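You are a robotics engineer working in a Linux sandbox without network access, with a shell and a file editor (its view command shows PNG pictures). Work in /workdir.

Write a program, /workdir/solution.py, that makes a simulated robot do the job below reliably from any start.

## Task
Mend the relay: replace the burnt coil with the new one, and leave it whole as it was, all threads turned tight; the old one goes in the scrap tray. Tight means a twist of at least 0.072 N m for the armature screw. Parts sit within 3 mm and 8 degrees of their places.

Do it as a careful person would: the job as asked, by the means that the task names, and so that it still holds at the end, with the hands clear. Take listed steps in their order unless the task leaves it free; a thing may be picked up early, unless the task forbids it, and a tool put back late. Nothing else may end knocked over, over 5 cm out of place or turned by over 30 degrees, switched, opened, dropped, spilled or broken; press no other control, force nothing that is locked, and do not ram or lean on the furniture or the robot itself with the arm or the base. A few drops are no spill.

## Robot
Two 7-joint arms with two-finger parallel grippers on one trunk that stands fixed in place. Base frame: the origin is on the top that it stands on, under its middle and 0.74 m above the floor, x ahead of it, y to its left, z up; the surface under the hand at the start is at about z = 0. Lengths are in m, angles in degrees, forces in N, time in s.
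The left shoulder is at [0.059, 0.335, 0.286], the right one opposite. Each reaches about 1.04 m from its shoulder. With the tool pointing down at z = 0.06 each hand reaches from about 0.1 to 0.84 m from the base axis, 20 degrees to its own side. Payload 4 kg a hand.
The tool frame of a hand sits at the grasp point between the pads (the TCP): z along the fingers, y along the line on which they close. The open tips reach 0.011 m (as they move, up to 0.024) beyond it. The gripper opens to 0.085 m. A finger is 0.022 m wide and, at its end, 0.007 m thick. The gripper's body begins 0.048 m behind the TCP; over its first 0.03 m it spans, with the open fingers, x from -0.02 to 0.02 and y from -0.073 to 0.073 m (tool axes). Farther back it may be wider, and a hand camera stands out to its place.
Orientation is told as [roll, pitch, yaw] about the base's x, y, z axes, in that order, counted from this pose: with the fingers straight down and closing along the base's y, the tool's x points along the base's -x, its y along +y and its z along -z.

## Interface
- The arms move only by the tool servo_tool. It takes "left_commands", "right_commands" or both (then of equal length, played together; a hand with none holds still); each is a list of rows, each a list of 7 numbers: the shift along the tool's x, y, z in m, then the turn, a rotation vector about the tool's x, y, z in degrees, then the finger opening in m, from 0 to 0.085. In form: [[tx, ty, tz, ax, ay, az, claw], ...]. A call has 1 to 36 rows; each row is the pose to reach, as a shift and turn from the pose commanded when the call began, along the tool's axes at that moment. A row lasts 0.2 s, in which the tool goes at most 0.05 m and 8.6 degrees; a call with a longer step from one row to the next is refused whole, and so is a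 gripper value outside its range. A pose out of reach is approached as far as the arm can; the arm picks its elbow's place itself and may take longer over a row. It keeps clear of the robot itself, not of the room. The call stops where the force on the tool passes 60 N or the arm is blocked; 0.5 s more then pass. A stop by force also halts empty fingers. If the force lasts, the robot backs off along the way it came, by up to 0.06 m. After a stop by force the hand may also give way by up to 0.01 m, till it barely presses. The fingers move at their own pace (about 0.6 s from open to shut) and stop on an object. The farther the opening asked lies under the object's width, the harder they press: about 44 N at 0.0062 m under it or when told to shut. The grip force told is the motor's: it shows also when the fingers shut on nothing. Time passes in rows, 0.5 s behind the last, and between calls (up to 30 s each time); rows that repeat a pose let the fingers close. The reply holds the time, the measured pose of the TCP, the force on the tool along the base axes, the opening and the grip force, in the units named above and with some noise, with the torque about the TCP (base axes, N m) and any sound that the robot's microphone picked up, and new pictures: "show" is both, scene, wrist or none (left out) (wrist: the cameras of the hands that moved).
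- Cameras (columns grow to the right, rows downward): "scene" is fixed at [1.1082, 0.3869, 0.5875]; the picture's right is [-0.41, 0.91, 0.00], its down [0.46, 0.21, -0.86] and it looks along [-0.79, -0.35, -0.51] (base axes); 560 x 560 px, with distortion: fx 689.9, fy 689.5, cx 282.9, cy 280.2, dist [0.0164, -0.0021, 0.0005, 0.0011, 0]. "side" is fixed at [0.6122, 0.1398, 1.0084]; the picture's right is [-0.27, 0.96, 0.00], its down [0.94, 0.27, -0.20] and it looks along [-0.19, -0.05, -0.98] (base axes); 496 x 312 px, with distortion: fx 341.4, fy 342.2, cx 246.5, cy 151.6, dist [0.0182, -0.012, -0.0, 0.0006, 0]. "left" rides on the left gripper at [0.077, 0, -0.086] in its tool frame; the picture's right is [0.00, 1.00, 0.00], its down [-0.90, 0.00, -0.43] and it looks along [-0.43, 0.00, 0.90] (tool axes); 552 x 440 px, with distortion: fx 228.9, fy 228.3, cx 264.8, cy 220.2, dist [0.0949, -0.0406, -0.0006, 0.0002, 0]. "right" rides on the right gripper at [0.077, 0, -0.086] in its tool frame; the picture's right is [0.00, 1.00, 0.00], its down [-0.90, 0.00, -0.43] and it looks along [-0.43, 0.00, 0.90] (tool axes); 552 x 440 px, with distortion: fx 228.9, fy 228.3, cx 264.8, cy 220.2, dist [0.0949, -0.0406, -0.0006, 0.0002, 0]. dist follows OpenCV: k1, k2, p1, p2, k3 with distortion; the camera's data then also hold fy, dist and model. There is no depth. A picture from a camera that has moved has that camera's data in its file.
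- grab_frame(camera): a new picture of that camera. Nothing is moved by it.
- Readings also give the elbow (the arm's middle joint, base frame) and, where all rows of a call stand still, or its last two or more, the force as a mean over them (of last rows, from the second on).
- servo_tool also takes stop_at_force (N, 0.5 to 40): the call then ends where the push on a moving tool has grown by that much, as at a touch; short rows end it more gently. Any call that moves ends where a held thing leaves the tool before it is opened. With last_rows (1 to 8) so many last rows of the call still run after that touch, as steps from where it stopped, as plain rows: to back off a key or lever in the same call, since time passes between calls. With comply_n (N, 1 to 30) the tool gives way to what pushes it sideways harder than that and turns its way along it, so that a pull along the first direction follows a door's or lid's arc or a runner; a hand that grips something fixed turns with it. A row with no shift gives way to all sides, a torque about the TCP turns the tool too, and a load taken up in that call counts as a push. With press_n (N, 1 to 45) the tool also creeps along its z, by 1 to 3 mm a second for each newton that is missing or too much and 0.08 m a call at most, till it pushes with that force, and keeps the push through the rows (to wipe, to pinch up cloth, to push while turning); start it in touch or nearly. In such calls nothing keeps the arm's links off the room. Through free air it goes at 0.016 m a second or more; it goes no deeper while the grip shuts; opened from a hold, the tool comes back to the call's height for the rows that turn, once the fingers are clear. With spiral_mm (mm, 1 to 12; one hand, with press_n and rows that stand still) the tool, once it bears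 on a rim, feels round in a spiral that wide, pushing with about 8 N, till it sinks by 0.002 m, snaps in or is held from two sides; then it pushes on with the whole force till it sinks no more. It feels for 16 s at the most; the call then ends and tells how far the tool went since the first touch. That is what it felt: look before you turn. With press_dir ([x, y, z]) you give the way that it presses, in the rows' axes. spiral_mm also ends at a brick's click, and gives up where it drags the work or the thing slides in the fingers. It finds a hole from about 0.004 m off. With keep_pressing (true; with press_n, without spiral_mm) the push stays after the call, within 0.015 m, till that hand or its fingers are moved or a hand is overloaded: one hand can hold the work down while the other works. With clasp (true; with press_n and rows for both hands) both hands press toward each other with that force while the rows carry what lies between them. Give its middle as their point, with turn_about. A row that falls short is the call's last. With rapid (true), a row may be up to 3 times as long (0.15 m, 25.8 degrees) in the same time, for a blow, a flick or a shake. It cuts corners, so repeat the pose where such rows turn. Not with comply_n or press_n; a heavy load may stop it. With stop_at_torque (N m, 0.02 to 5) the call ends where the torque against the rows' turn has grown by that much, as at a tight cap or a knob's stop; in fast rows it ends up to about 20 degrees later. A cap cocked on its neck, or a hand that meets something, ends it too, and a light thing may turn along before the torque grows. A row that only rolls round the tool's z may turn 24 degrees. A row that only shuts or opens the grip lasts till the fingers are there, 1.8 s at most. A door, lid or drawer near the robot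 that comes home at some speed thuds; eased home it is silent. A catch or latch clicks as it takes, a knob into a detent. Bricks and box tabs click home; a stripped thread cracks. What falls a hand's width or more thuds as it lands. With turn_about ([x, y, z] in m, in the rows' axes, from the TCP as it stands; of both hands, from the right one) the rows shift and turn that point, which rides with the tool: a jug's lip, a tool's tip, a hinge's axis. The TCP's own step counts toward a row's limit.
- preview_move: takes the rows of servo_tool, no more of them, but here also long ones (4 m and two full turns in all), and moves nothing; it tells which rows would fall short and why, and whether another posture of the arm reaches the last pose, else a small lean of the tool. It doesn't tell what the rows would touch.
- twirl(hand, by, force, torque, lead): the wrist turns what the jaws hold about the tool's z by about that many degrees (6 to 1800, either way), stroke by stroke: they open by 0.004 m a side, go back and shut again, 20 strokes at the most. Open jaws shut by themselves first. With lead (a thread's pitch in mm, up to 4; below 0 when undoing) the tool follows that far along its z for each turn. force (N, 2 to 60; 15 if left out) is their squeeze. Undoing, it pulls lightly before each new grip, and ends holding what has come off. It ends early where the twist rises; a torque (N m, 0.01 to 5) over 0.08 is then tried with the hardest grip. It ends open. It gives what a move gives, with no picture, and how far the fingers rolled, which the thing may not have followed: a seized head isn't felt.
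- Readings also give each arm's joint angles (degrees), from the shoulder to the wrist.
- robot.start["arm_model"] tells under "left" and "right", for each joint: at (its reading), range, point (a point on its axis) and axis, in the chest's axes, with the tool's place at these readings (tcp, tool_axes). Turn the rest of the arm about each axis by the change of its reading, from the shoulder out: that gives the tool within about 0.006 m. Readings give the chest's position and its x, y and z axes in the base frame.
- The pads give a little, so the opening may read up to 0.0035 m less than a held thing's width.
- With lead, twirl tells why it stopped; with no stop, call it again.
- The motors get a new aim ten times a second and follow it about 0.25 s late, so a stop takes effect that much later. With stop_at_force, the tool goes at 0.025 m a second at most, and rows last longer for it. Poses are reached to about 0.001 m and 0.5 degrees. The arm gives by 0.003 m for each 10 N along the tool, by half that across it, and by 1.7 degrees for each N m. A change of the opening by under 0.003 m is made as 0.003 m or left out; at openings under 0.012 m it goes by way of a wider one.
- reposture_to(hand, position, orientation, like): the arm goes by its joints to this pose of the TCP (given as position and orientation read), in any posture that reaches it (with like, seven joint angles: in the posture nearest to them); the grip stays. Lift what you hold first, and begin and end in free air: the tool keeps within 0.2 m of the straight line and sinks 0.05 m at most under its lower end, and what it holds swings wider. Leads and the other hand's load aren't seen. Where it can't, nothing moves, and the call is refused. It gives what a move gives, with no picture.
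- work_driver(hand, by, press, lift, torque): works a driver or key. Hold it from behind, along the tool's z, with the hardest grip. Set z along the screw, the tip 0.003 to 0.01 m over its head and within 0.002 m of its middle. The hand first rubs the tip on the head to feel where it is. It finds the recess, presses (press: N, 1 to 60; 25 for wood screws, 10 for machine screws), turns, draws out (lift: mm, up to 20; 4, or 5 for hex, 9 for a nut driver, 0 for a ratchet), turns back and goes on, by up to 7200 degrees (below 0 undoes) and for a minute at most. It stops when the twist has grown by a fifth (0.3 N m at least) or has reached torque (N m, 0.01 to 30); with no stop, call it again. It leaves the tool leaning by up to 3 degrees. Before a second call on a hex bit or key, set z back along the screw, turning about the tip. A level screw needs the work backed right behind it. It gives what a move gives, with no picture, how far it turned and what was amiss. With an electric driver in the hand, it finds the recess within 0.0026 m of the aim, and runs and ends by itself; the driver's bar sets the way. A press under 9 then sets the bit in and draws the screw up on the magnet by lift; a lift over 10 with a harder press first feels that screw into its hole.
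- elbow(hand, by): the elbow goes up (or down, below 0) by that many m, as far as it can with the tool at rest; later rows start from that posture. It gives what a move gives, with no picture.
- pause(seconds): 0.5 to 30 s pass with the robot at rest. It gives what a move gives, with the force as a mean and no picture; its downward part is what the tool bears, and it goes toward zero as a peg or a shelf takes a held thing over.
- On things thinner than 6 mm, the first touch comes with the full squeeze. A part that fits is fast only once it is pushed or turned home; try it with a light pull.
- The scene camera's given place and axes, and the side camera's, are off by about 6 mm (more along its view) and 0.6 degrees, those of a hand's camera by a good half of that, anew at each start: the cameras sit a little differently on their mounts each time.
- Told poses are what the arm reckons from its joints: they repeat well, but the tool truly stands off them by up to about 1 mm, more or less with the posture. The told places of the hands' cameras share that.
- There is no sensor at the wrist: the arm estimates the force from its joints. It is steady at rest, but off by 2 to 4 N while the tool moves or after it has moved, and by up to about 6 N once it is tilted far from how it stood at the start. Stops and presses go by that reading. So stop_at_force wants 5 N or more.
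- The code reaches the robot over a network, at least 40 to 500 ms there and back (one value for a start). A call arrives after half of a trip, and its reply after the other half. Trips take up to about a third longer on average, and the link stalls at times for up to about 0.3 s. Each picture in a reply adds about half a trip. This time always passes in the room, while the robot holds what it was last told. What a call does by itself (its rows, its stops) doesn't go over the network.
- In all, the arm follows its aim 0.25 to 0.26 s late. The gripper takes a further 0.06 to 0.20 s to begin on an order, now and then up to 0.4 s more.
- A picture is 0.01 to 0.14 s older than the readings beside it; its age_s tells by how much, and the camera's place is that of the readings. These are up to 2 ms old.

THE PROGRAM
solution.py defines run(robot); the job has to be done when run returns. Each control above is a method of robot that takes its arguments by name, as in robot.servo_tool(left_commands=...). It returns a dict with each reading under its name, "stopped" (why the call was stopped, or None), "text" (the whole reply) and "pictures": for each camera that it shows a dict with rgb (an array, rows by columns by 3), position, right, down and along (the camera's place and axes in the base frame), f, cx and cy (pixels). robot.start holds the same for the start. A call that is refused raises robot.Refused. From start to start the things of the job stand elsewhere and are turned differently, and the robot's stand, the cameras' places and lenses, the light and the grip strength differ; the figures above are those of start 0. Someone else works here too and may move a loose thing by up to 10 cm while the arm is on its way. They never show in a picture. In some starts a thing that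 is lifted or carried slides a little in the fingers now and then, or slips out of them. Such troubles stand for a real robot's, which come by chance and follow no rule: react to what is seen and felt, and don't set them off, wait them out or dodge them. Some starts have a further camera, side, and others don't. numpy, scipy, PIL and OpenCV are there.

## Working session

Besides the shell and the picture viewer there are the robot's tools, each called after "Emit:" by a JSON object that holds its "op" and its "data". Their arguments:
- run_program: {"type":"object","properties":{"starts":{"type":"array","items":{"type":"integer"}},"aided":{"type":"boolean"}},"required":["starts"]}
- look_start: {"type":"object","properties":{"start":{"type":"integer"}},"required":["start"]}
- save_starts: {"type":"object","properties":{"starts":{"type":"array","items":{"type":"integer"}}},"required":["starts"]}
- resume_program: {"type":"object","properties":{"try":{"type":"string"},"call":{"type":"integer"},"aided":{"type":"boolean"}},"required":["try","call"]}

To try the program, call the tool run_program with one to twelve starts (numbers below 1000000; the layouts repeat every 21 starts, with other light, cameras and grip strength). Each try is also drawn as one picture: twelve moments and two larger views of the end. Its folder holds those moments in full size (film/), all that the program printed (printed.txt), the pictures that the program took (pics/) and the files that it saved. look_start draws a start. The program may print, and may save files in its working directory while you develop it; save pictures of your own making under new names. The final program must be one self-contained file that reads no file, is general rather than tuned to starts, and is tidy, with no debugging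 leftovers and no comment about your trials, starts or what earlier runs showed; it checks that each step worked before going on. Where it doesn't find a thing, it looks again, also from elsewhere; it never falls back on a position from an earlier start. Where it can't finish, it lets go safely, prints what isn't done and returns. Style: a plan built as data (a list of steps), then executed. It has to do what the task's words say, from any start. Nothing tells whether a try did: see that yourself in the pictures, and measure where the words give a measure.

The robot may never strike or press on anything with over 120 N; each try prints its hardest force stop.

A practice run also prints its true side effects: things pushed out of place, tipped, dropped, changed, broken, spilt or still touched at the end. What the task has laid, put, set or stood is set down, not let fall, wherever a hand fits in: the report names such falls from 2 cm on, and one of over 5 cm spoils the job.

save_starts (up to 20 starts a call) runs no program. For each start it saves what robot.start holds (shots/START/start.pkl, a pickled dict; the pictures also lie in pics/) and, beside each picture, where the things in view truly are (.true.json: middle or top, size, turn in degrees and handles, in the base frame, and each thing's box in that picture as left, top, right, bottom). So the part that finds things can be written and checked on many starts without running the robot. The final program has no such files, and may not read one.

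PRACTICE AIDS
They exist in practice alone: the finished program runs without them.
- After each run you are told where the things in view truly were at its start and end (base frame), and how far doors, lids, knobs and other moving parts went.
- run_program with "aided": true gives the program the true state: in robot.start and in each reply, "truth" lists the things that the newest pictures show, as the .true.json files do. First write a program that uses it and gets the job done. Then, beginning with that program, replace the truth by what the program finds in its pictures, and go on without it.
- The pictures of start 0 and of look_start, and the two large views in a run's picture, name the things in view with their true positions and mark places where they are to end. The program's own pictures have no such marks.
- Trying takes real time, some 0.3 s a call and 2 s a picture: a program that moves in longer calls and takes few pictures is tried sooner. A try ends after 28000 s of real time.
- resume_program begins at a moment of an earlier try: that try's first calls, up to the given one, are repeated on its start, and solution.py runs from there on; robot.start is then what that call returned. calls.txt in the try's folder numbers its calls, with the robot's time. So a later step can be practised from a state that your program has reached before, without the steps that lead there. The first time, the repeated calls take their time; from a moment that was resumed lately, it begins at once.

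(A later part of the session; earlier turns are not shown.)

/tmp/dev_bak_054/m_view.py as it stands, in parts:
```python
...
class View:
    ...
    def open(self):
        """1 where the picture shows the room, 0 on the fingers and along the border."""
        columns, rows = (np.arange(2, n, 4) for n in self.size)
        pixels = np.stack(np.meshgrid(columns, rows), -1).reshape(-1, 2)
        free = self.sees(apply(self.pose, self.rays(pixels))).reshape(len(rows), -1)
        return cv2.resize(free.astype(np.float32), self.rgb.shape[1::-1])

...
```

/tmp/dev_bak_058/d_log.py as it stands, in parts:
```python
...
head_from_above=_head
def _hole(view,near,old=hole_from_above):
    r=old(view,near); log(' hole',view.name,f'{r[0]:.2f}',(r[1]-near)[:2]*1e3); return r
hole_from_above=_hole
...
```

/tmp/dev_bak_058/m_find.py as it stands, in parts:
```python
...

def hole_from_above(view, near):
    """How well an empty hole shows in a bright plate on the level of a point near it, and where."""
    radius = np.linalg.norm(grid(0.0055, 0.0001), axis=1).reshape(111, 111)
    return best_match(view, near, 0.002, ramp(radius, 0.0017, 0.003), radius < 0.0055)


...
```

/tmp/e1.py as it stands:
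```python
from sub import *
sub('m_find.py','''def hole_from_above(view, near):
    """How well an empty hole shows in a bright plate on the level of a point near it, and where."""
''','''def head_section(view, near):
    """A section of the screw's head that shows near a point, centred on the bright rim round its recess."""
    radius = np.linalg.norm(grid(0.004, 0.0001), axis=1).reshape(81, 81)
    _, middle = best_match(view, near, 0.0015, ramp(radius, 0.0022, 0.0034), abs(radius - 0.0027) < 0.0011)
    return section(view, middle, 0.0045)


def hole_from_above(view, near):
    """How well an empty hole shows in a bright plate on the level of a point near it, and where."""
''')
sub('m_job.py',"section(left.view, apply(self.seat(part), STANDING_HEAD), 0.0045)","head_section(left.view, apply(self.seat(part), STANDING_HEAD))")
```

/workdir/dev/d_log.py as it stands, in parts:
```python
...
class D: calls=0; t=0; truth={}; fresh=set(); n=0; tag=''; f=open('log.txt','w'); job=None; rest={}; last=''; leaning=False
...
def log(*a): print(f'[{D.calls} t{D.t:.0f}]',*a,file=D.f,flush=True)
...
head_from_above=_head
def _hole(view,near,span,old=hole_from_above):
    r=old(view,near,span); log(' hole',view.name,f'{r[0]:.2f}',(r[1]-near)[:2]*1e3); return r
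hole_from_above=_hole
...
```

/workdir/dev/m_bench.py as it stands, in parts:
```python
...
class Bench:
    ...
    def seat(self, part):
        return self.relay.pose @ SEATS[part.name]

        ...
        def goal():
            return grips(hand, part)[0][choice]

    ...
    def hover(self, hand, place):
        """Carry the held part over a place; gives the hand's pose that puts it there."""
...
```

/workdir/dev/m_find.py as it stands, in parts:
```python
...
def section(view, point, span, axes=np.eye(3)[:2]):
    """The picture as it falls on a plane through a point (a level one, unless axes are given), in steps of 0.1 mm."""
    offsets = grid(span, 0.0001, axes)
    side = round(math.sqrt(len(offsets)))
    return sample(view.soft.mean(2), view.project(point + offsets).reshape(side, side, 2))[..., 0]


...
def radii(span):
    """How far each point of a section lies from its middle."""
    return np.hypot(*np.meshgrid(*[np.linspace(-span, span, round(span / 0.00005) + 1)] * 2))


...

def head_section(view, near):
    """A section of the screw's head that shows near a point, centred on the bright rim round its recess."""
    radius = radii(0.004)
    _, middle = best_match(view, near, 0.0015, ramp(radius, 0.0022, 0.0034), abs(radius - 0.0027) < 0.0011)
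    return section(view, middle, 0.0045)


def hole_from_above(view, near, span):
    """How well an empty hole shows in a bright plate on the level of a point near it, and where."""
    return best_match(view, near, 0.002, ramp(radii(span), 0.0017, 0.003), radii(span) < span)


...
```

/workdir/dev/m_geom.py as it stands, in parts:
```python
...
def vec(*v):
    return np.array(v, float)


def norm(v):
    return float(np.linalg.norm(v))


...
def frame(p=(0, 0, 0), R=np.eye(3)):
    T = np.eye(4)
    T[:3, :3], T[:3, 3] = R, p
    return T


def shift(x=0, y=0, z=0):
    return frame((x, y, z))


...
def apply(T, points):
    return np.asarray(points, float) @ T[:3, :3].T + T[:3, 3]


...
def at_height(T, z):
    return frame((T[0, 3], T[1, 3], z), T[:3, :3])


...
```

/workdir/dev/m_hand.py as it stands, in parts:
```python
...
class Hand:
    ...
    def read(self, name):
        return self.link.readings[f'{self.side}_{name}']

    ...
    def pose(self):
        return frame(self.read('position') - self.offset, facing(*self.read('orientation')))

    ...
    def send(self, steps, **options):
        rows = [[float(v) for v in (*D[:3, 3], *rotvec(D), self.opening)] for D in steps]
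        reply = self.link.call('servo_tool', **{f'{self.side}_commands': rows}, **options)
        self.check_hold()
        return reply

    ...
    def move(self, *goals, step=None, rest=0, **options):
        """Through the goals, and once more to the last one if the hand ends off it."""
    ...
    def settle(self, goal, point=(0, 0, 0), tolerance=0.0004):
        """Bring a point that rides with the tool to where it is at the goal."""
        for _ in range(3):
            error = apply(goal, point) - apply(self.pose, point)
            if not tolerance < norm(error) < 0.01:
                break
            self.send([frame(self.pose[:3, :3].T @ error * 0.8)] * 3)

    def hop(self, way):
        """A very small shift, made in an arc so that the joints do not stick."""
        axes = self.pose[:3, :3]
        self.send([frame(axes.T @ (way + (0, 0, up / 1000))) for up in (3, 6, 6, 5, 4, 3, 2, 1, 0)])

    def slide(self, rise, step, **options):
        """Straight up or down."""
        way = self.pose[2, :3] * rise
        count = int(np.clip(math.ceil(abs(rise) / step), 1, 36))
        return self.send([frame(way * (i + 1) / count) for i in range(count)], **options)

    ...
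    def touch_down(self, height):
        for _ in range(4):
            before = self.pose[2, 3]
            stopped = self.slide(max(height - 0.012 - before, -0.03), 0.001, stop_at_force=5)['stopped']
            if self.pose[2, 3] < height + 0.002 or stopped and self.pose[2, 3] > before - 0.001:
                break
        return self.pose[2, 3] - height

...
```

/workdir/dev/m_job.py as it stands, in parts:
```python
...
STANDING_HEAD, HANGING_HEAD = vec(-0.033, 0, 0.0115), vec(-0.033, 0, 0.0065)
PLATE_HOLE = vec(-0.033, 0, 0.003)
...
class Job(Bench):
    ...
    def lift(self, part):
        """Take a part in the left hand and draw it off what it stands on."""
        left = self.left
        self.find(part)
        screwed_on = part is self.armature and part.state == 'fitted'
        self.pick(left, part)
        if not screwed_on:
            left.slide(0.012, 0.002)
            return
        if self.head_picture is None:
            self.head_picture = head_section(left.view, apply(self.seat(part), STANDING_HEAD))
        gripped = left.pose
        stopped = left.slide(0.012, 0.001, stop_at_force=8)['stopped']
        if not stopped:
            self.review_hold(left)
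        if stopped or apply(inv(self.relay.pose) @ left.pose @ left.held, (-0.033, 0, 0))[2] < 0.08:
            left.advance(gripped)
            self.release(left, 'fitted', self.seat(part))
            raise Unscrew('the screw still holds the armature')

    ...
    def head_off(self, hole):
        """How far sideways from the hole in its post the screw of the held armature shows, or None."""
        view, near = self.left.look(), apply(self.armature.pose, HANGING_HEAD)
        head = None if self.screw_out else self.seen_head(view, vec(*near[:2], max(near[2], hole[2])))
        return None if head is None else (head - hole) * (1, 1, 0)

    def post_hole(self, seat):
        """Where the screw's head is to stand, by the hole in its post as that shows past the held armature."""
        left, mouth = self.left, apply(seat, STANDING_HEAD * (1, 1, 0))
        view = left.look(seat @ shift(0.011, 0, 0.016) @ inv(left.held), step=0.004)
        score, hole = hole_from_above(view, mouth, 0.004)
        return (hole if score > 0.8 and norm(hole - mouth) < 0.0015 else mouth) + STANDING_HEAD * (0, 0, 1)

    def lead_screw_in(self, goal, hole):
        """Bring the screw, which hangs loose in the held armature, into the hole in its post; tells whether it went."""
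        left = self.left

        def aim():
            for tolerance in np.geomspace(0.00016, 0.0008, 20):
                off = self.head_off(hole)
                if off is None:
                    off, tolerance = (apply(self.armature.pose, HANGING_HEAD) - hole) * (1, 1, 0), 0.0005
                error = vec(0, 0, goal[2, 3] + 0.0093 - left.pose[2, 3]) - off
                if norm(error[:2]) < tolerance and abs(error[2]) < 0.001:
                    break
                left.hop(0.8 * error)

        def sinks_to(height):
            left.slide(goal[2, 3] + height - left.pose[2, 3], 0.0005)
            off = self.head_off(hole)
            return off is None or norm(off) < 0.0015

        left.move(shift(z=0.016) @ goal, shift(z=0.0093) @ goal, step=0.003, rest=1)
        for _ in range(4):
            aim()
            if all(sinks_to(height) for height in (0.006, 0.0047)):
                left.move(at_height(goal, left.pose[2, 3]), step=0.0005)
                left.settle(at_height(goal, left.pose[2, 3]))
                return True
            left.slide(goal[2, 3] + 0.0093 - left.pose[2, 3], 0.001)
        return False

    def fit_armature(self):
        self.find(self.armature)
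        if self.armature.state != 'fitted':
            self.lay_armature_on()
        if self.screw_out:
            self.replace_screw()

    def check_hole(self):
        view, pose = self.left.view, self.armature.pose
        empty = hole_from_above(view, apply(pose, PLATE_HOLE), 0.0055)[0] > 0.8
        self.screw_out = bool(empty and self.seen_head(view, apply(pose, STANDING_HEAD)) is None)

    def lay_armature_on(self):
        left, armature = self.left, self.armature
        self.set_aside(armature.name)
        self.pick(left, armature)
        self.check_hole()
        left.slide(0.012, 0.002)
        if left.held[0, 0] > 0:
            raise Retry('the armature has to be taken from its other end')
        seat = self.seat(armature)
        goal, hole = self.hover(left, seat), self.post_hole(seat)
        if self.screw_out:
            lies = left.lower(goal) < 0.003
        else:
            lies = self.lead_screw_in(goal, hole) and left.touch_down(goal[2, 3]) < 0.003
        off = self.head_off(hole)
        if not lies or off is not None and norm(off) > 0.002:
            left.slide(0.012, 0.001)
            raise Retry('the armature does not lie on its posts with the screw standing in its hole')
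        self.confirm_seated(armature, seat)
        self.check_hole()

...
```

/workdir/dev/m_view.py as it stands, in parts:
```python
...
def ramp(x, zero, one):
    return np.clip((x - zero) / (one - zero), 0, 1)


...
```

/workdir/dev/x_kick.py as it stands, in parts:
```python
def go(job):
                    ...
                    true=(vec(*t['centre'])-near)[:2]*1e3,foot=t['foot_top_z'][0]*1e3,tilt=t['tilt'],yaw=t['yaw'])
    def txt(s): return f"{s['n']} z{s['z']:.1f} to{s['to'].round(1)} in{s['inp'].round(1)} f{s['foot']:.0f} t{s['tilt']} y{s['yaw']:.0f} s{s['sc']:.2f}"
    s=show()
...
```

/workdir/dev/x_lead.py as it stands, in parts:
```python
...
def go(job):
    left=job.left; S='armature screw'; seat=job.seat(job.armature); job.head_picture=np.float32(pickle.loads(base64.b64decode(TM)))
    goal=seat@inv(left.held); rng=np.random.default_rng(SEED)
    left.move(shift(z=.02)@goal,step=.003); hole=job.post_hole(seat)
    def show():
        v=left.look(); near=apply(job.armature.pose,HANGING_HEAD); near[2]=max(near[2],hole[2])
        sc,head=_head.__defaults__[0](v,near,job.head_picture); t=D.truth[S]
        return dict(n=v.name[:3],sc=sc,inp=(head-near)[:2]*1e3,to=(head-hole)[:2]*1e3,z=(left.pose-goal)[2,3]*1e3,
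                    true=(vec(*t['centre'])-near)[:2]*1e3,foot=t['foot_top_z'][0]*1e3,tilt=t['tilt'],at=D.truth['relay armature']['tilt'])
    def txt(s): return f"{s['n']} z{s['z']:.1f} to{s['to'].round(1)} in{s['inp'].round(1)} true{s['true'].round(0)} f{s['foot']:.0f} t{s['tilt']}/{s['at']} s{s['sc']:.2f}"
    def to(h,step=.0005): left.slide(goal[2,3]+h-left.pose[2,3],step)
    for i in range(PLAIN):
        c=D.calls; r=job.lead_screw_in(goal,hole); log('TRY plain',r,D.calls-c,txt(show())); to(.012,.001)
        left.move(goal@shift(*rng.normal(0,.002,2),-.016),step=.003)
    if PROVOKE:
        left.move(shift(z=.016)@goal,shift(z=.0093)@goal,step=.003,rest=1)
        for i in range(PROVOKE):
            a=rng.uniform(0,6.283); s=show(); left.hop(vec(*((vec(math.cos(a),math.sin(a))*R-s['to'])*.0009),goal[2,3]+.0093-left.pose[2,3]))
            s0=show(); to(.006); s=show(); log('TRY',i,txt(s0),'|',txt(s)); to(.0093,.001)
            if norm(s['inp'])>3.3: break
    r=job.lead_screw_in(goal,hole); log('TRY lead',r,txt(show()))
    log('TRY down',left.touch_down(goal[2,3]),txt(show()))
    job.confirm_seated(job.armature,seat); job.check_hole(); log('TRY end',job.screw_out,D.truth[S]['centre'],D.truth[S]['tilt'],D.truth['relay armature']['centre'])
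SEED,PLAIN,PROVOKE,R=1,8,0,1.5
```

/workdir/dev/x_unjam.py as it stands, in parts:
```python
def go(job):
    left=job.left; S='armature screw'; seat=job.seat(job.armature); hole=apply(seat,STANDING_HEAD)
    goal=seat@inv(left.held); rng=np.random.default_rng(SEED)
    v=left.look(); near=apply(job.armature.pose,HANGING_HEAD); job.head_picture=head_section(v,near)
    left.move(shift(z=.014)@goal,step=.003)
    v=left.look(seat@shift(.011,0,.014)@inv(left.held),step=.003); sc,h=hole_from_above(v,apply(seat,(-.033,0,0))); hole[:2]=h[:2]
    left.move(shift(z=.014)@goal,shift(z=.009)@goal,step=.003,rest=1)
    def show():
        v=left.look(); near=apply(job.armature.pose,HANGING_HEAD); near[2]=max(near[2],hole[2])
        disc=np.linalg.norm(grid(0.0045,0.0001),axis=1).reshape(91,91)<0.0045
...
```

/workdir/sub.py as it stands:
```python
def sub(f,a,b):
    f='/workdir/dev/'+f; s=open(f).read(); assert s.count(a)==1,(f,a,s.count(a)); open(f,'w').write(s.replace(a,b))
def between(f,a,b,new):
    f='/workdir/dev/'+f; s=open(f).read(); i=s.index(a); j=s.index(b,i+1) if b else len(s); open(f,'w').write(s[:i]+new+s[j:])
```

```bash
cd /workdir; sed -n '/^\[86 /,/^\[143 /p' runs/060_*/log.txt | cut -c1-150; tail -8 runs/060_*/log.txt | cut -c1-170
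```

```text
[86 t931] TRY plain True 14 040 z4.1 to[-0.4  0.1] in[ 0.  -0.4] true[-1.  0.] f76 t0/2 s0.82
[90 t937]  head 041_head_off 0.88 off [-0.3 -0.5] to hole [-0.37 -0.46  4.55] true [-0.84 -0.26] [0.079, 0.092] 2
[92 t940]  head 042_head_off 0.89 off [-0.3 -0.5] to hole [-0.07 -0.06  4.35] true [0.16 0.74] [0.078, 0.092] 2
[94 t944]  head 043_head_off 0.89 off [-0.3 -0.5] to hole [-0.07  0.04  4.05] true [0.16 0.74] [0.078, 0.092] 2
[96 t947]  head 044_head_off 0.89 off [-0.3 -0.5] to hole [ 0.43 -0.16  3.75] true [0.16 0.74] [0.078, 0.092] 2
[98 t950]  head 045_head_off 0.89 off [-0.3 -0.5] to hole [0.23 0.34 4.25] true [0.16 0.74] [0.078, 0.092] 2
[100 t954]  head 046_head_off 0.89 off [-0.3 -0.5] to hole [-0.17  0.24  4.35] true [0.16 0.74] [0.079, 0.092] 2
[102 t957]  head 047_head_off 0.89 off [-0.3 -0.5] to hole [ 0.43 -0.16  4.05] true [0.16 0.74] [0.078, 0.092] 2
[104 t961]  head 048_head_off 0.89 off [-0.3 -0.5] to hole [ 0.53 -0.16  4.65] true [0.16 0.74] [0.079, 0.092] 2
[106 t964]  head 049_head_off 0.89 off [-0.3 -0.5] to hole [0.23 0.54 4.55] true [0.16 0.74] [0.079, 0.092] 2
[108 t968]  head 050_head_off 0.87 off [-0.8 -0.5] to hole [-0.17 -0.26  3.75] true [0.16 0.74] [0.078, 0.091] 2
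[110 t971]  head 051_head_off 0.88 off [-0.8 -0.5] to hole [-0.27  0.64  4.45] true [-0.84  0.74] [0.079, 0.092] 2
[112 t974]  head 052_head_off 0.88 off [-0.8 -0.5] to hole [ 0.13 -0.66  4.55] true [ 0.16 -0.26] [0.078, 0.092] 2
[114 t978]  head 053_head_off 0.88 off [-0.8 -0.5] to hole [0.23 0.14 4.05] true [0.16 0.74] [0.078, 0.091] 2
[116 t981]  head 054_head_off 0.76 off [4.  0.5] to hole [5.2  1.14 2.41] true [5.16 1.74] [0.077, 0.09] 0
[118 t983]  head 055_head_off 0.79 off [4.  0.5] to hole [5.13 1.14 2.45] true [5.16 1.74] [0.077, 0.09] 0
[120 t986]  head 056_head_off 0.77 off [4.  0.5] to hole [1.73 0.34 3.95] true [1.16 0.74] [0.079, 0.092] 0
[122 t989]  head 057_head_off 0.77 off [4.  0.5] to hole [0.33 0.54 4.25] true [0.16 0.74] [0.079, 0.092] 0
[124 t993]  head 058_head_off 0.78 off [4.  0.5] to hole [0.13 0.44 3.85] true [0.16 0.74] [0.078, 0.091] 0
[126 t996]  head 059_head_off 0.77 off [4.  0.5] to hole [ 0.13 -0.56  4.25] true [ 0.16 -0.26] [0.079, 0.092] 0
[128 t1000]  head 060_head_off 0.77 off [4.  0.5] to hole [ 0.93 -0.06  4.75] true [0.16 0.74] [0.079, 0.092] 0
[130 t1003]  head 061_head_off 0.78 off [4.  0.5] to hole [-0.27  0.14  4.45] true [0.16 0.74] [0.079, 0.092] 0
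[132 t1006]  head 062_head_off 0.77 off [4.  0.5] to hole [-0.17  0.24  3.95] true [0.16 0.74] [0.078, 0.091] 0
[134 t1010]  head 063_head_off 0.77 off [4.  0.5] to hole [0.13 0.04 4.05] true [0.16 0.74] [0.078, 0.091] 0
[136 t1013]  head 064_head_off 0.76 off [2.9 0.6] to hole [-0.47  0.04  1.45] true [-0.84  0.74] [0.076, 0.089] 0
[138 t1015]  head 065_head_off 0.77 off [2.9 0.6] to hole [-0.33  0.04  1.37] true [-0.84  0.74] [0.076, 0.089] 1
[143 t1022] TRY plain True 54 066 z5.4 to[-0.2 -0. ] in[2.9 0.5] true[2. 1.] f76 t2/0 s0.70
[215 t1129]  head 092_head_off 0.83 off [2.5 0.5] to hole [0.2  0.24 4.41] true [0.16 0.74] [0.079, 0.092] 0
[217 t1132]  head 093_head_off 0.73 off [2.  0.4] to hole [-0.03  0.04  1.47] true [-0.84  0.74] [0.076, 0.089] 0
[219 t1135]  head 094_head_off 0.76 off [2.  0.4] to hole [-0.    0.1   1.39] true [-0.84  0.74] [0.076, 0.089] 0
[224 t1141] TRY lead True 095 z5.7 to[-0.1 -0.2] in[2.  0.5] true[1. 1.] f76 t1/0 s0.80
[226 t1144]  lower armature 4.5 [507.4  68.6] q [ 28.  40.  -4.  87.   3.  53. 148.] err [ 2.77 -0.39  1.1 ] yaw -0.1 tilt 1/1
[227 t1145] TRY down 0.004512992346220324 096 z4.5 to[-0.1 -0.2] in[2.2 0.5] true[1. 1.] f76 t2/1 s0.85
[228 t1146] AT relay armature [0.497, 0.068, 0.088] yaw 175.0 tilt 4
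[230 t1149]  match armature fitted 097_release 0.79 d [-3.85 -2.21  0.  ] err [ 1.99 -0.93 -3.5 ] yaw -0.3 tilt 0/4
```

```bash
cd /workdir; python - <<'E'
s=open('dev/x_lead.py').read()
a=s.index("    for i in range(PLAIN):")
open('dev/x_speed.py','w').write(s[:a]+'''    left.move(shift(z=.016)@goal,shift(z=TOP)@goal,step=.003,rest=1); out=[]
    for i in range(N):
        for k in range(4):
            s0=show()
            if norm(s0['to'])<.6 and (k or i%2): break
            left.hop(vec(*((rng.normal(0,.2,2)-s0['to'])*.0008),goal[2,3]+TOP-left.pose[2,3]))
        to(END,STEP); s=show(); out.append(f"{norm(s0['to']):.1f}/t{s0['tilt']}>{norm(s['to']):.1f}")
        if norm(s['inp'])>3.3: out.append('THROWN '+txt(s)); break
        if s['at']>=3: left.touch_down(goal[2,3]); out.append('lev')
        to(TOP,.001)
    log('TRY',STEP,len(out),*out)
SEED,N,TOP,END,STEP=1,30,.0105,.004,.01
''')
E
./mkx 054/98 343 x_speed.py
```

```text
2338 solution.py
smoke ok
```

Emit:
{"op": "resume_program", "data": {"try": "054_start98", "call": 343, "aided": true}}

```text
start 98: the program crashed; ended at 804 s after 0 calls; force stops 0; side effects: relay armature is still touched; picture: runs/061_start98/film.png
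truly, at the start (base frame, m): coil middle [0.624, 0.076, 0.021], turned 51.0 degrees; relay armature middle [0.502, 0.07, 0.084], turned 180.0 degrees; armature screw middle [0.475, 0.07, 0.077], turned 180.0 degrees; relay cover middle [0.5, 0.07, 0.06], turned 180.0 degrees; burnt coil middle [0.506, 0.07, 0.053], turned 180.0 degrees; scrap tray top [0.288, -0.022, 0.004], turned -164.0 degrees; leaflet middle [0.458, -0.235, 0.133], turned -175.0 degrees; scrap tray middle [0.288, -0.022, 0.015], turned -164.0 degrees
truly, at the end (base frame, m): coil middle [0.506, 0.07, 0.053], turned -1.0 degrees; relay armature middle [0.502, 0.07, 0.092], turned 180.0 degrees; armature screw middle [0.475, 0.07, 0.086], turned -110.0 degrees; relay cover middle [0.619, 0.269, 0.036], turned 180.0 degrees; burnt coil middle [0.303, -0.019, 0.025], turned -164.0 degrees; scrap tray top [0.288, -0.023, 0.004], turned -164.0 degrees; scrap tray middle [0.288, -0.023, 0.015], turned -164.0 degrees; kitting board middle [0.78, 0.03, 0.008], turned 180.0 degrees; leaflet middle [0.458, -0.235, 0.133], turned -175.0 degrees; cross screwdriver middle [0.155, 0.168, 0.015], turned 24.0 degrees
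Traceback (most recent call last):
  File "solution.py", line 2364, in run
    job=restore(robot); go(job); print('calls',D.calls,'time',D.t)
  File "solution.py", line 2348, in restore
    j=REAL_JOB(R()); vars(j).update(st['job'])
  File "solution.py", line 2237, in <lambda>
    old=getattr(cls,name); setattr(cls,name,lambda s,*a,**k:f(old,s,*a,**k))
                                                            ~^^^^^^^^^^^^^^
  File "solution.py", line 2263, in _
    def _(old,s,robot): old(s,robot); D.job=s; note(robot.start); pickle.dump({k:robot.start[k] for k in('arm_model','chest position')},open('model.pkl','wb'))
                        ~~~^^^^^^^^^
  File "solution.py", line 1573, in __init__
    super().__init__(robot)
    ~~~~~~~~~~~~~~~~^^^^^^^
  File "solution.py", line 1094, in __init__
    self.parts = make_parts()
                 ~~~~~~~~~~^^
  File "solution.py", line 829, in make_parts
    parts = [Part('relay', BASE + TOP, INSIDE, ('red', (8, 0, 88), 28)),
                           ~~~~~^~~~~
TypeError: can only concatenate list (not "float") to list
```

```bash
cd /workdir; grep "TRY" runs/061_*/log.txt
```

```text
(no output)
```

```bash
cd /workdir; sed -i '2,$s/TOP/HI/g' dev/x_speed.py; ./mkx 054/98 343 x_speed.py
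```

```text
2338 solution.py
smoke ok
```

Emit:
{"op": "resume_program", "data": {"try": "054_start98", "call": 343, "aided": true}}

```text
start 98: the program ran to its end; ended at 816 s after 8 calls; force stops 0; side effects: relay armature is still touched; picture: runs/062_start98/film.png
truly, at the start (base frame, m): coil middle [0.624, 0.076, 0.021], turned 51.0 degrees; relay armature middle [0.502, 0.07, 0.084], turned 180.0 degrees; armature screw middle [0.475, 0.07, 0.077], turned 180.0 degrees; relay cover middle [0.5, 0.07, 0.06], turned 180.0 degrees; burnt coil middle [0.506, 0.07, 0.053], turned 180.0 degrees; scrap tray top [0.288, -0.022, 0.004], turned -164.0 degrees; leaflet middle [0.458, -0.235, 0.133], turned -175.0 degrees; scrap tray middle [0.288, -0.022, 0.015], turned -164.0 degrees
truly, at the end (base frame, m): coil middle [0.506, 0.07, 0.053], turned -1.0 degrees; relay armature middle [0.501, 0.07, 0.087], turned -180.0 degrees; armature screw middle [0.475, 0.064, 0.084], turned -109.0 degrees; relay cover middle [0.619, 0.269, 0.036], turned 180.0 degrees; burnt coil middle [0.303, -0.019, 0.025], turned -164.0 degrees; scrap tray top [0.288, -0.023, 0.004], turned -164.0 degrees; scrap tray middle [0.288, -0.023, 0.015], turned -164.0 degrees; kitting board middle [0.78, 0.03, 0.008], turned 180.0 degrees; leaflet middle [0.458, -0.235, 0.133], turned -175.0 degrees; cross screwdriver middle [0.155, 0.168, 0.015], turned 24.0 degrees
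calls 8 time 816.1
```

```bash
cd /workdir; grep "TRY" runs/062_*/log.txt
```

```text
[8 t816] TRY 0.01 2 0.6/t0>5.7 THROWN 007 z3.7 to[ 0.9 -5.7] in[ 1.4 -5.7] true[-1. -5.] f77 t5/5 s0.80
```

```bash
cd /workdir; python - <<'E'
s=open('dev/x_lead.py').read()
a=s.index("    for i in range(PLAIN):")
open('dev/x_side.py','w').write(s[:a].replace("tilt=t['tilt'],","tilt=t['tilt'],yaw=t['yaw'],").replace("s{s['sc']:.2f}","y{s['yaw']:.0f} s{s['sc']:.2f}")+'''    left.move(shift(z=.016)@goal,shift(z=.0105)@goal,step=.003,rest=1)
    for i in range(N):
        d=vec(*DIRS[i%len(DIRS)],0)
        left.move(frame(d*.004+(0,0,.0105))@goal,step=.003,rest=1); to(END,.001); s=show(); log('TRY',i,txt(s))
        for k in range(8):
            left.send([frame(left.pose[:3,:3].T@(-d*.0005*(j+1))) for j in range(3)]); s=show(); log('  |',txt(s))
            if s['foot']<76.5 and s['tilt']<3 or norm(s['true'])>4: break
        to(.0105,.001); s=show(); log('  | up',txt(s))
        if norm(s['inp'])>3.3 or s['tilt']>10: log('JAM'); break
SEED,N,END,DIRS=1,6,.0045,((0,1),(1,0),(0,-1),(-1,0))
''')
E
./mkx 054/98 343 x_side.py
```

```text
2338 solution.py
smoke ok
```

Emit:
{"op": "resume_program", "data": {"try": "054_start98", "call": 343, "aided": true}}

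```text
start 98: the program ran to its end; ended at 885 s after 63 calls; force stops 0; side effects: relay armature is still touched; picture: runs/063_start98/film.png
truly, at the start (base frame, m): coil middle [0.624, 0.076, 0.021], turned 51.0 degrees; relay armature middle [0.502, 0.07, 0.084], turned 180.0 degrees; armature screw middle [0.475, 0.07, 0.077], turned 180.0 degrees; relay cover middle [0.5, 0.07, 0.06], turned 180.0 degrees; burnt coil middle [0.506, 0.07, 0.053], turned 180.0 degrees; scrap tray top [0.288, -0.022, 0.004], turned -164.0 degrees; leaflet middle [0.458, -0.235, 0.133], turned -175.0 degrees; scrap tray middle [0.288, -0.022, 0.015], turned -164.0 degrees
truly, at the end (base frame, m): coil middle [0.506, 0.07, 0.053], turned -1.0 degrees; relay armature middle [0.503, 0.07, 0.094], turned 180.0 degrees; armature screw middle [0.475, 0.07, 0.088], turned -131.0 degrees; relay cover middle [0.619, 0.269, 0.036], turned 180.0 degrees; burnt coil middle [0.303, -0.019, 0.025], turned -164.0 degrees; scrap tray top [0.288, -0.023, 0.004], turned -164.0 degrees; scrap tray middle [0.288, -0.023, 0.015], turned -164.0 degrees; kitting board middle [0.78, 0.03, 0.008], turned 180.0 degrees; leaflet middle [0.458, -0.235, 0.133], turned -175.0 degrees; cross screwdriver middle [0.155, 0.168, 0.015], turned 24.0 degrees
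calls 63 time 884.7
```

```bash
cd /workdir; grep "TRY\|  |\|JAM" runs/063_*/log.txt | cut -d']' -f2-
```

```text
 TRY 0 005 z5.3 to[1.3 4.5] in[1.  0.3] true[-0.  0.] f77 t0/0 y-110 s0.82
   | 006 z5.3 to[1.4 4.5] in[1.1 1.1] true[-0.  1.] f77 t0/0 y-110 s0.81
   | 007 z5.2 to[1.2 3.1] in[1.2 0.7] true[-0.  1.] f77 t3/0 y-110 s0.79
   | 008 z4.3 to[-0.   0.1] in[-0.2  0.5] true[-1.  1.] f76 t0/0 y-104 s0.78
   | up 009 z10.5 to[-0.1  0.4] in[0.  0.4] true[-1.  1.] f81 t0/0 y-104 s0.77
 TRY 1 010 z5.3 to[4.4 1.1] in[0.3 0.6] true[-1.  1.] f77 t0/1 y-104 s0.70
   | 011 z4.7 to[4.  0.9] in[1.3 0.8] true[0. 2.] f77 t0/1 y-104 s0.79
   | 012 z4.9 to[-0.2 -0.2] in[-1.3  0.1] true[-2.  1.] f76 t0/1 y-109 s0.83
   | up 013 z9.8 to[0.  0.1] in[-1.1 -0.1] true[-2.  0.] f81 t1/1 y-109 s0.83
 TRY 2 014 z5.2 to[-1.3 -4.2] in[-0.8  0.1] true[-2.  1.] f77 t0/1 y-109 s0.85
   | 015 z5.1 to[-1.2 -4.1] in[-0.3 -0.9] true[-1. -0.] f77 t0/1 y-109 s0.81
   | 016 z5.4 to[-1.  -1.2] in[-0.7  0.4] true[-2.  0.] f76 t11/1 y-109 s0.66
   | 017 z4.6 to[-0.3  0.1] in[0.1 0.4] true[-1.  1.] f76 t0/1 y-122 s0.71
   | up 018 z10.4 to[-0.1  0.3] in[0.2 0.3] true[-1.  1.] f82 t1/1 y-122 s0.71
 TRY 3 019 z5.4 to[-4.   0.2] in[0.5 0.5] true[-1.  1.] f77 t0/0 y-122 s0.66
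   | 020 z5.1 to[-3.7  0.5] in[-0.5  1. ] true[-2.  1.] f77 t0/0 y-122 s0.77
   | 021 z5.1 to[-2.7  0.3] in[-0.5  0.9] true[-2.  1.] f77 t5/0 y-122 s0.77
   | 022 z4.1 to[-0.1 -0. ] in[-0.3  0.3] true[-1.  1.] f76 t0/0 y-132 s0.64
   | up 023 z10.7 to[-0.3  0.1] in[0.  0.2] true[-1.  1.] f81 t0/0 y-132 s0.68
 TRY 4 024 z5.0 to[1.  4.5] in[0.4 0.2] true[-1.  0.] f77 t0/1 y-132 s0.62
   | 025 z5.0 to[0.8 3.7] in[0.8 1. ] true[-0.  2.] f77 t1/1 y-132 s0.66
   | 026 z4.6 to[-0.2 -0.2] in[-0.4 -0.9] true[-1. -0.] f76 t0/1 y-146 s0.59
   | up 027 z10.0 to[-0.2 -0.3] in[-0.4 -1.2] true[-1. -0.] f81 t1/1 y-146 s0.63
 TRY 5 028 z4.7 to[ 3.7 -0.7] in[-0.2 -1.1] true[-1. -1.] f77 t0/1 y-146 s0.49
   | 029 z4.2 to[ 2.8 -0.9] in[ 0.1 -1.1] true[-2. -1.] f75 t12/1 y-135 s0.65
   | 030 z4.1 to[-0.3 -0.1] in[-1.1 -0.2] true[-2.  1.] f76 t0/1 y-131 s0.74
   | up 031 z10.4 to[ 0.1 -0.1] in[-0.9 -0.3] true[-2.  0.] f81 t1/1 y-131 s0.68
```

```bash
cd /workdir; cat > /tmp/e4.py <<'E'
from sub import *
s=open('/workdir/dev/m_job.py').read()
a=s.index("    def post_hole(self, seat):"); b=s.index("    def fit_armature(self):")
s=s[:a]+'''    def lead_screw_in(self, goal, hole):
        """Bring the screw, which hangs loose in the held armature, into the hole in its post; tells whether it went.

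        Its tip is stood beside the hole, which lifts its head off the armature, and drawn across till it drops in.
        """
        left = self.left
        for way in np.array([(1, 0, 0), (0, 1, 0), (-1, 0, 0), (0, -1, 0)]):
            left.move(shift(z=0.012) @ goal, step=0.003)
            off = self.head_off(hole)
            aim = goal if off is None else frame(-0.6 * off) @ goal
            beside, across = frame(0.005 * way) @ aim, frame(-0.0007 * way) @ aim
            left.move(shift(z=0.012) @ beside, shift(z=0.0042) @ beside, step=0.0012, rest=1)
            left.move(shift(z=0.0042) @ across, shift(z=0.0042) @ goal, step=0.0006, rest=1)
            off = self.head_off(hole)
            if off is None or norm(off) < 0.0015:
                left.settle(at_height(goal, left.pose[2, 3]))
                return True
            left.slide(0.007, 0.001)
        return False

'''+s[b:]
open('/workdir/dev/m_job.py','w').write(s)
sub('m_job.py',"goal, hole = self.hover(left, seat), self.post_hole(seat)","goal, hole = self.hover(left, seat), apply(seat, STANDING_HEAD)")
sub('m_job.py',"apply(pose, PLATE_HOLE), 0.0055)","apply(pose, PLATE_HOLE))")
sub('m_job.py',"head_section(left.view, apply(self.seat(part), STANDING_HEAD))","section(left.view, apply(self.seat(part), STANDING_HEAD), 0.0045)")
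s=open('/workdir/dev/m_find.py').read()
a=s.index("def head_section("); b=s.index("def hole_from_above(")
open('/workdir/dev/m_find.py','w').write(s[:a]+s[b:])
sub('m_find.py','def hole_from_above(view, near, span):','def hole_from_above(view, near):')
sub('m_find.py',"ramp(radii(span), 0.0017, 0.003), radii(span) < span)","ramp(radii(0.0055), 0.0017, 0.003), radii(0.0055) < 0.0055)")
sub('d_log.py',"def _hole(view,near,span,old=hole_from_above):\n    r=old(view,near,span);","def _hole(view,near,old=hole_from_above):\n    r=old(view,near);")
s=open('/workdir/dev/x_side.py').read().replace("job.post_hole(seat)","apply(seat,STANDING_HEAD)")
a=s.index("    left.move(shift(z=.016)@goal")
open('/workdir/dev/x_many.py','w').write(s[:a]+'''    out=[]
    for i in range(N):
        c=D.calls; e=rng.normal(0,1,3)*NOISE; r=job.lead_screw_in(frame(e)@goal,hole); s=show()
        log('TRY',i,r,D.calls-c,(e*1e3).round(1),txt(s))
        if norm(s['true'])>4 or s['tilt']>20: log('JAM'); break
        job.head_picture=section(left.view,hole,.0045)
        to(.011,.001); left.move(frame((*rng.normal(0,.004,2),.02))@goal,step=.005)
SEED,N,NOISE=1,30,vec(.0004,.0004,.0004)
''')
E
./py /tmp/e4.py; ./mkx 054/98 343 x_many.py
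```

```text
2315 solution.py
smoke ok
```

Emit:
{"op": "resume_program", "data": {"try": "054_start98", "call": 343, "aided": true}}

```text
start 98: the program ran to its end; ended at 1150 s after 180 calls; force stops 0; side effects: relay armature is still touched; picture: runs/064_start98/film.png
truly, at the start (base frame, m): coil middle [0.624, 0.076, 0.021], turned 51.0 degrees; relay armature middle [0.502, 0.07, 0.084], turned 180.0 degrees; armature screw middle [0.475, 0.07, 0.077], turned 180.0 degrees; relay cover middle [0.5, 0.07, 0.06], turned 180.0 degrees; burnt coil middle [0.506, 0.07, 0.053], turned 180.0 degrees; scrap tray top [0.288, -0.022, 0.004], turned -164.0 degrees; leaflet middle [0.458, -0.235, 0.133], turned -175.0 degrees; scrap tray middle [0.288, -0.022, 0.015], turned -164.0 degrees
truly, at the end (base frame, m): coil middle [0.506, 0.07, 0.053], turned -1.0 degrees; relay armature middle [0.502, 0.07, 0.087], turned 180.0 degrees; armature screw middle [0.479, 0.067, 0.084], turned -85.0 degrees; relay cover middle [0.619, 0.269, 0.036], turned 180.0 degrees; burnt coil middle [0.303, -0.019, 0.025], turned -164.0 degrees; scrap tray top [0.288, -0.023, 0.004], turned -164.0 degrees; scrap tray middle [0.288, -0.023, 0.015], turned -164.0 degrees; kitting board middle [0.78, 0.03, 0.008], turned 180.0 degrees; leaflet middle [0.458, -0.235, 0.133], turned -175.0 degrees; cross screwdriver middle [0.155, 0.168, 0.015], turned 24.0 degrees
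calls 180 time 1150.0
```

```bash
cd /workdir; grep "TRY\|  |\|JAM" runs/064_*/log.txt | cut -d']' -f2-
```

```text
 TRY 0 True 15 [0.1 0.3 0.1] 008 z1.3 to[-0.  -0.1] in[-0.2 -0.5] true[-1.  0.] f76 t0/1 y-129 s0.75
 TRY 1 True 7 [ 0.2 -0.2  0.2] 011 z4.1 to[0.1 0. ] in[-0.3  0.4] true[-1.  1.] f76 t0/1 y-126 s0.88
 TRY 2 True 9 [ 0.   0.2 -0.3] 014 z4.3 to[-0.1  0.1] in[-0.2 -0.4] true[-1.  0.] f76 t0/1 y-126 s0.91
 TRY 3 True 9 [ 0.2  0.  -0.1] 017 z4.0 to[-0.1 -0. ] in[-0.3 -0.2] true[-1.  1.] f76 t0/1 y-126 s0.91
 TRY 4 True 9 [ 0.  -0.1  0.5] 020 z4.7 to[0.2 0. ] in[ 0.  -0.3] true[-1.  0.] f76 t0/1 y-124 s0.92
 TRY 5 True 13 [-0.8 -0.1 -0.2] 025 z2.3 to[-0.4 -0.1] in[ 0.4 -0.4] true[-0.  0.] f76 t0/1 y-141 s0.84
 TRY 6 True 6 [ 0.8 -0.4 -0.2] 028 z4.6 to[0.5 0.1] in[-0.6  0.4] true[-2.  1.] f76 t0/1 y-127 s0.83
 TRY 7 True 9 [ 0.3 -0.2 -0.7] 031 z3.5 to[-0.2 -0. ] in[-1.   0.1] true[-2.  1.] f76 t0/1 y-129 s0.90
 TRY 8 True 6 [-0.5 -0.3 -0. ] 034 z4.0 to[-3.3 -0.1] in[-2.7  0.6] true[-1.  1.] f74 t20/1 y-126 s0.54
 TRY 9 False 25 [ 0.   0.  -0.2] 043 z10.2 to[2.6 0.2] in[2.6 0.5] true[-1.  1.] f81 t1/1 y-90 s0.74
 TRY 10 False 25 [ 0.1 -0.3  0.3] 052 z11.4 to[-1.7 -0.2] in[-1.9 -0.1] true[-1.  1.] f83 t1/1 y-72 s0.79
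 TRY 11 True 24 [-0.4  0.4 -0. ] 061 z3.5 to[ 1.8 -3.2] in[ 2.2 -3.6] true[ 4. -3.] f77 t1/1 y-85 s0.42
 JAM
```

```bash
cd /workdir; cut -c1-130 runs/064_*/log.txt | grep -v "AT \|INHAND"
```

```text
[3 t808]  head 004_head_off 0.73 off [0.4 0.2] to hole [0.26 0.62 7.  ] true [-0.84  1.74] [0.083, 0.096] 1
[5 t816] SCREW [0.474, 0.07, 0.082] tilt 18
[6 t817]  head 005_head_off 0.63 off [-2.5 -1.1] to hole [-2.94 -0.6   0.  ] true [-1.84  0.74] [0.074, 0.091] 18
[7 t819] SCREW [0.474, 0.07, 0.088] tilt 1
[9 t821]  head 006_head_off 0.74 off [-1.   0.1] to hole [-0.37  0.6   7.05] true [-0.84  0.74] [0.082, 0.095] 1
[12 t830]  head 007_head_off 0.74 off [ 0.3 -0.5] to hole [ 0.1  -0.18  0.  ] true [-0.84  0.74] [0.076, 0.089] 0
[16 t834] TRY 0 True 15 [0.1 0.3 0.1] 008 z1.3 to[-0.  -0.1] in[-0.2 -0.5] true[-1.  0.] f76 t0/1 y-129 s0.75
[20 t840]  head 009_head_off 0.93 off [-0.2 -0.5] to hole [-0.33 -1.07  6.67] true [-0.84 -0.26] [0.082, 0.095] 0
[23 t850]  head 010_head_off 0.93 off [ 0.1 -0.4] to hole [0.03 0.03 0.  ] true [-0.84  0.74] [0.076, 0.089] 0
[25 t852] TRY 1 True 7 [ 0.2 -0.2  0.2] 011 z4.1 to[0.1 0. ] in[-0.3  0.4] true[-1.  1.] f76 t0/1 y-126 s0.88
[29 t857]  head 012_head_off 0.92 off [-0.6  0.3] to hole [-0.5   1.09  6.59] true [-0.84  1.74] [0.082, 0.095] 1
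[32 t866]  head 013_head_off 0.95 off [-0.1  0.6] to hole [-0.    0.06  0.  ] true [-0.84  0.74] [0.076, 0.089] 0
[36 t870] TRY 2 True 9 [ 0.   0.2 -0.3] 014 z4.3 to[-0.1  0.1] in[-0.2 -0.4] true[-1.  0.] f76 t0/1 y-126 s0.91
[40 t876]  head 015_head_off 0.88 off [-0.4 -0.2] to hole [-0.8  -0.4   7.11] true [-1.84  0.74] [0.083, 0.096] 1
[43 t884]  head 016_head_off 0.92 off [ 0.1 -0.6] to hole [ 0.1 -0.1  0. ] true [-0.84  0.74] [0.076, 0.089] 0
[47 t889] TRY 3 True 9 [ 0.2  0.  -0.1] 017 z4.0 to[-0.1 -0. ] in[-0.3 -0.2] true[-1.  1.] f76 t0/1 y-126 s0.91
[51 t894]  head 018_head_off 0.90 off [-0.4  0.1] to hole [-0.5   0.2   7.41] true [-0.84  0.74] [0.083, 0.096] 1
[54 t903]  head 019_head_off 0.92 off [0.6 0.3] to hole [0.1  0.13 0.  ] true [-0.84  0.74] [0.076, 0.089] 0
[58 t907] TRY 4 True 9 [ 0.  -0.1  0.5] 020 z4.7 to[0.2 0. ] in[ 0.  -0.3] true[-1.  0.] f76 t0/1 y-124 s0.92
[62 t914]  head 021_head_off 0.95 off [-0.2 -0.5] to hole [-0.34 -0.4   6.6 ] true [-0.84 -0.26] [0.082, 0.095] 1
[64 t921] SCREW [0.474, 0.071, 0.082] tilt 21
[65 t922]  head 022_head_off 0.62 off [-2.7  1.2] to hole [-3.07  1.5   0.  ] true [-1.84  1.74] [0.074, 0.091] 21
[66 t924] SCREW [0.475, 0.07, 0.089] tilt 1
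[68 t926]  head 023_head_off 0.89 off [ 0.5 -0.7] to hole [ 0.23 -1.    6.15] true [-0.84 -0.26] [0.082, 0.095] 1
[71 t934]  head 024_head_off 0.86 off [ 0.5 -0.6] to hole [-0.3  -0.16  0.  ] true [-0.84  0.74] [0.076, 0.089] 0
[73 t936] TRY 5 True 13 [-0.8 -0.1 -0.2] 025 z2.3 to[-0.4 -0.1] in[ 0.4 -0.4] true[-0.  0.] f76 t0/1 y-141 s0.84
[77 t942]  head 026_head_off 0.92 off [1.  0.1] to hole [ 2.03 -0.29  6.63] true [ 1.16 -0.26] [0.082, 0.095] 1
[80 t951]  head 027_head_off 0.83 off [-0.5  0.3] to hole [0.53 0.   0.  ] true [-0.84  0.74] [0.076, 0.089] 0
[81 t952] TRY 6 True 6 [ 0.8 -0.4 -0.2] 028 z4.6 to[0.5 0.1] in[-0.6  0.4] true[-2.  1.] f76 t0/1 y-127 s0.83
[85 t958]  head 029_head_off 0.92 off [-1.2  0.1] to hole [-0.77 -1.13  6.43] true [-0.84 -0.26] [0.081, 0.094] 1
[88 t967]  head 030_head_off 0.88 off [-0.3 -0.5] to hole [0.03 0.06 0.  ] true [-0.84  0.74] [0.076, 0.089] 0
[92 t971] TRY 7 True 9 [ 0.3 -0.2 -0.7] 031 z3.5 to[-0.2 -0. ] in[-1.   0.1] true[-2.  1.] f76 t0/1 y-129 s0.90
[96 t977]  head 032_head_off 0.91 off [-0.6 -0.2] to hole [-1.   -0.48  6.74] true [-1.84 -0.26] [0.082, 0.095] 1
[98 t984] SCREW [0.474, 0.07, 0.082] tilt 21
[99 t985]  head 033_head_off 0.53 off [-2.7  0.6] to hole [-3.27 -0.08  0.  ] true [-1.84  0.74] [0.074, 0.091] 20
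[100 t986] TRY 8 True 6 [-0.5 -0.3 -0. ] 034 z4.0 to[-3.3 -0.1] in[-2.7  0.6] true[-1.  1.] f74 t20/1 y-126 s0.54
[101 t988] SCREW [0.475, 0.07, 0.088] tilt 1
[104 t992]  head 035_head_off 0.59 off [3.3 1.1] to hole [2.73 1.63 7.05] true [-0.84  1.74] [0.082, 0.095] 1
[107 t1002]  head 036_head_off 0.60 off [3.3 0.9] to hole [2.83 0.21 0.  ] true [-0.84  0.74] [0.076, 0.089] 0
[110 t1006]  head 037_head_off 0.52 off [2.8 1.1] to hole [2.33 1.12 6.85] true [-0.84  1.74] [0.082, 0.095] 1
[113 t1014]  head 038_head_off 0.66 off [2.2 0.6] to hole [2.2  0.38 0.  ] true [-0.84  0.74] [0.076, 0.089] 0
[116 t1019]  head 039_head_off 0.63 off [2.1 0.4] to hole [2.03 0.71 7.35] true [-0.84  0.74] [0.082, 0.096] 2
[118 t1027] SCREW [0.473, 0.069, 0.084] tilt 16
[119 t1028] SCREW [0.475, 0.07, 0.082] tilt 0
[119 t1028]  head 040_head_off 0.73 off [2.6 0.4] to hole [2.26 0.23 0.  ] true [-0.84  0.74] [0.076, 0.089] 0
[122 t1032]  head 041_head_off 0.71 off [3.1 0.4] to hole [3.23 0.54 6.63] true [0.16 0.74] [0.083, 0.096] 1
[125 t1041]  head 042_head_off 0.70 off [2.  0.8] to hole [2.23 0.4  0.  ] true [-0.84  0.74] [0.076, 0.089] 0
[127 t1044] TRY 9 False 25 [ 0.   0.  -0.2] 043 z10.2 to[2.6 0.2] in[2.6 0.5] true[-1.  1.] f81 t1/1 y-90 s0.74
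[131 t1049]  head 044_head_off 0.97 off [-2.   0.1] to hole [-1.83  0.14  7.37] true [-0.84  0.74] [0.083, 0.097] 0
[133 t1056] SCREW [0.475, 0.07, 0.083] tilt 18
[134 t1057]  head 045_head_off 0.72 off [-3.8  0.3] to hole [-3.33 -0.36  0.  ] true [-0.84  0.74] [0.075, 0.091] 18
[135 t1059] SCREW [0.475, 0.07, 0.089] tilt 0
[137 t1060]  head 046_head_off 0.90 off [-2.5  0.5] to hole [-2.23  0.84  7.27] true [-0.84  1.74] [0.083, 0.096] 0
[140 t1069]  head 047_head_off 0.69 off [-2.  -0.2] to hole [-2.    0.04  0.  ] true [-0.84  0.74] [0.076, 0.089] 0
[143 t1073]  head 048_head_off 0.71 off [-1.7 -0.3] to hole [-1.27 -0.83  7.63] true [-0.84 -0.26] [0.084, 0.097] 1
[146 t1082]  head 049_head_off 0.64 off [-2.3  0.6] to hole [-1.9  -0.13  0.  ] true [-0.84  0.74] [0.076, 0.089] 0
[149 t1086]  head 050_head_off 0.62 off [-2.  1.] to hole [-2.07  0.87  6.93] true [-0.84  0.74] [0.083, 0.096] 1
[152 t1094]  head 051_head_off 0.74 off [-2.2  0.2] to hole [-2.1  -0.03  0.  ] true [-0.84  0.74] [0.076, 0.089] 0
[154 t1098] TRY 10 False 25 [ 0.1 -0.3  0.3] 052 z11.4 to[-1.7 -0.2] in[-1.9 -0.1] true[-1.  1.] f83 t1/1 y-72 s0.79
[158 t1102]  head 053_head_off 0.96 off [-2.6  0. ] to hole [-3.2   0.81  7.11] true [-0.84  0.74] [0.083, 0.096] 0
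[161 t1111]  head 054_head_off 0.85 off [-2.5  0. ] to hole [-2.77  0.13  0.  ] true [-0.84  0.74] [0.076, 0.089] 0
[164 t1115]  head 055_head_off 0.83 off [-2.1 -0.3] to hole [-2.7   0.14  6.71] true [-0.84  0.74] [0.083, 0.096] 0
[167 t1124]  head 056_head_off 0.85 off [-2.4  0.2] to hole [-2.93 -0.29  0.  ] true [-0.84  0.74] [0.076, 0.089] 0
[170 t1127]  head 057_head_off 0.86 off [-1.9 -0.1] to hole [-2.    0.74  7.14] true [0.16 0.74] [0.083, 0.096] 0
[173 t1136]  head 058_head_off 0.80 off [-2.5 -0.6] to hole [-2.8  -0.19  0.  ] true [-0.84  0.74] [0.076, 0.089] 0
[176 t1140]  head 059_head_off 0.86 off [-2.1 -1. ] to hole [-2.34 -0.54  6.8 ] true [-0.84 -0.26] [0.083, 0.096] 0
[179 t1149]  head 060_head_off 0.46 off [ 2.  -3.5] to hole [ 1.63 -3.05  0.  ] true [ 3.16 -2.26] [0.077, 0.09] 1
[180 t1150] TRY 11 True 24 [-0.4  0.4 -0. ] 061 z3.5 to[ 1.8 -3.2] in[ 2.2 -3.6] true[ 4. -3.] f77 t1/1 y-85 s0.42
[180 t1150] JAM
```

```bash
cd /workdir; mkdir -p /tmp/slidev; cp dev/m_job.py dev/m_find.py dev/d_log.py /tmp/slidev/; cp /tmp/dev_bak_058/{m_job,m_find,d_log}.py dev/; ./py /tmp/e1.py; ./py /tmp/e2.py; ./py /tmp/e3.py
python - <<'E'
s=open('dev/x_side.py').read()
a=s.index("    left.move(shift(z=.016)@goal")
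open('dev/x_many2.py','w').write(s[:a]+'''    for i in range(N):
        left.move(frame((*rng.normal(0,.004,2),.018))@goal,step=.005)
        c=D.calls; r=job.lead_screw_in(goal,hole); left.touch_down(goal[2,3]); s=show()
        log('TRY',i,r,D.calls-c,txt(s))
        if norm(s['true'])>3 or s['tilt']>20 or s['z']>3: log('JAM'); break
        to(.012,.001)
SEED,N=2,20
''')
E
./mkx 054/98 343 x_many2.py
```

```text
2338 solution.py
smoke ok
```

Emit:
{"op": "resume_program", "data": {"try": "054_start98", "call": 343, "aided": true}}

```text
start 98: the program ran to its end; ended at 974 s after 111 calls; force stops 0; side effects: relay armature is still touched; picture: runs/065_start98/film.png
truly, at the start (base frame, m): coil middle [0.624, 0.076, 0.021], turned 51.0 degrees; relay armature middle [0.502, 0.07, 0.084], turned 180.0 degrees; armature screw middle [0.475, 0.07, 0.077], turned 180.0 degrees; relay cover middle [0.5, 0.07, 0.06], turned 180.0 degrees; burnt coil middle [0.506, 0.07, 0.053], turned 180.0 degrees; scrap tray top [0.288, -0.022, 0.004], turned -164.0 degrees; leaflet middle [0.458, -0.235, 0.133], turned -175.0 degrees; scrap tray middle [0.288, -0.022, 0.015], turned -164.0 degrees
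truly, at the end (base frame, m): coil middle [0.506, 0.07, 0.053], turned -1.0 degrees; relay armature middle [0.501, 0.07, 0.088], turned 180.0 degrees; armature screw middle [0.469, 0.07, 0.084], turned -54.0 degrees; relay cover middle [0.619, 0.269, 0.036], turned 180.0 degrees; burnt coil middle [0.303, -0.019, 0.025], turned -164.0 degrees; scrap tray top [0.288, -0.023, 0.004], turned -164.0 degrees; scrap tray middle [0.288, -0.023, 0.015], turned -164.0 degrees; kitting board middle [0.78, 0.03, 0.008], turned 180.0 degrees; leaflet middle [0.458, -0.235, 0.133], turned -175.0 degrees; cross screwdriver middle [0.155, 0.168, 0.015], turned 24.0 degrees
calls 111 time 973.8
```

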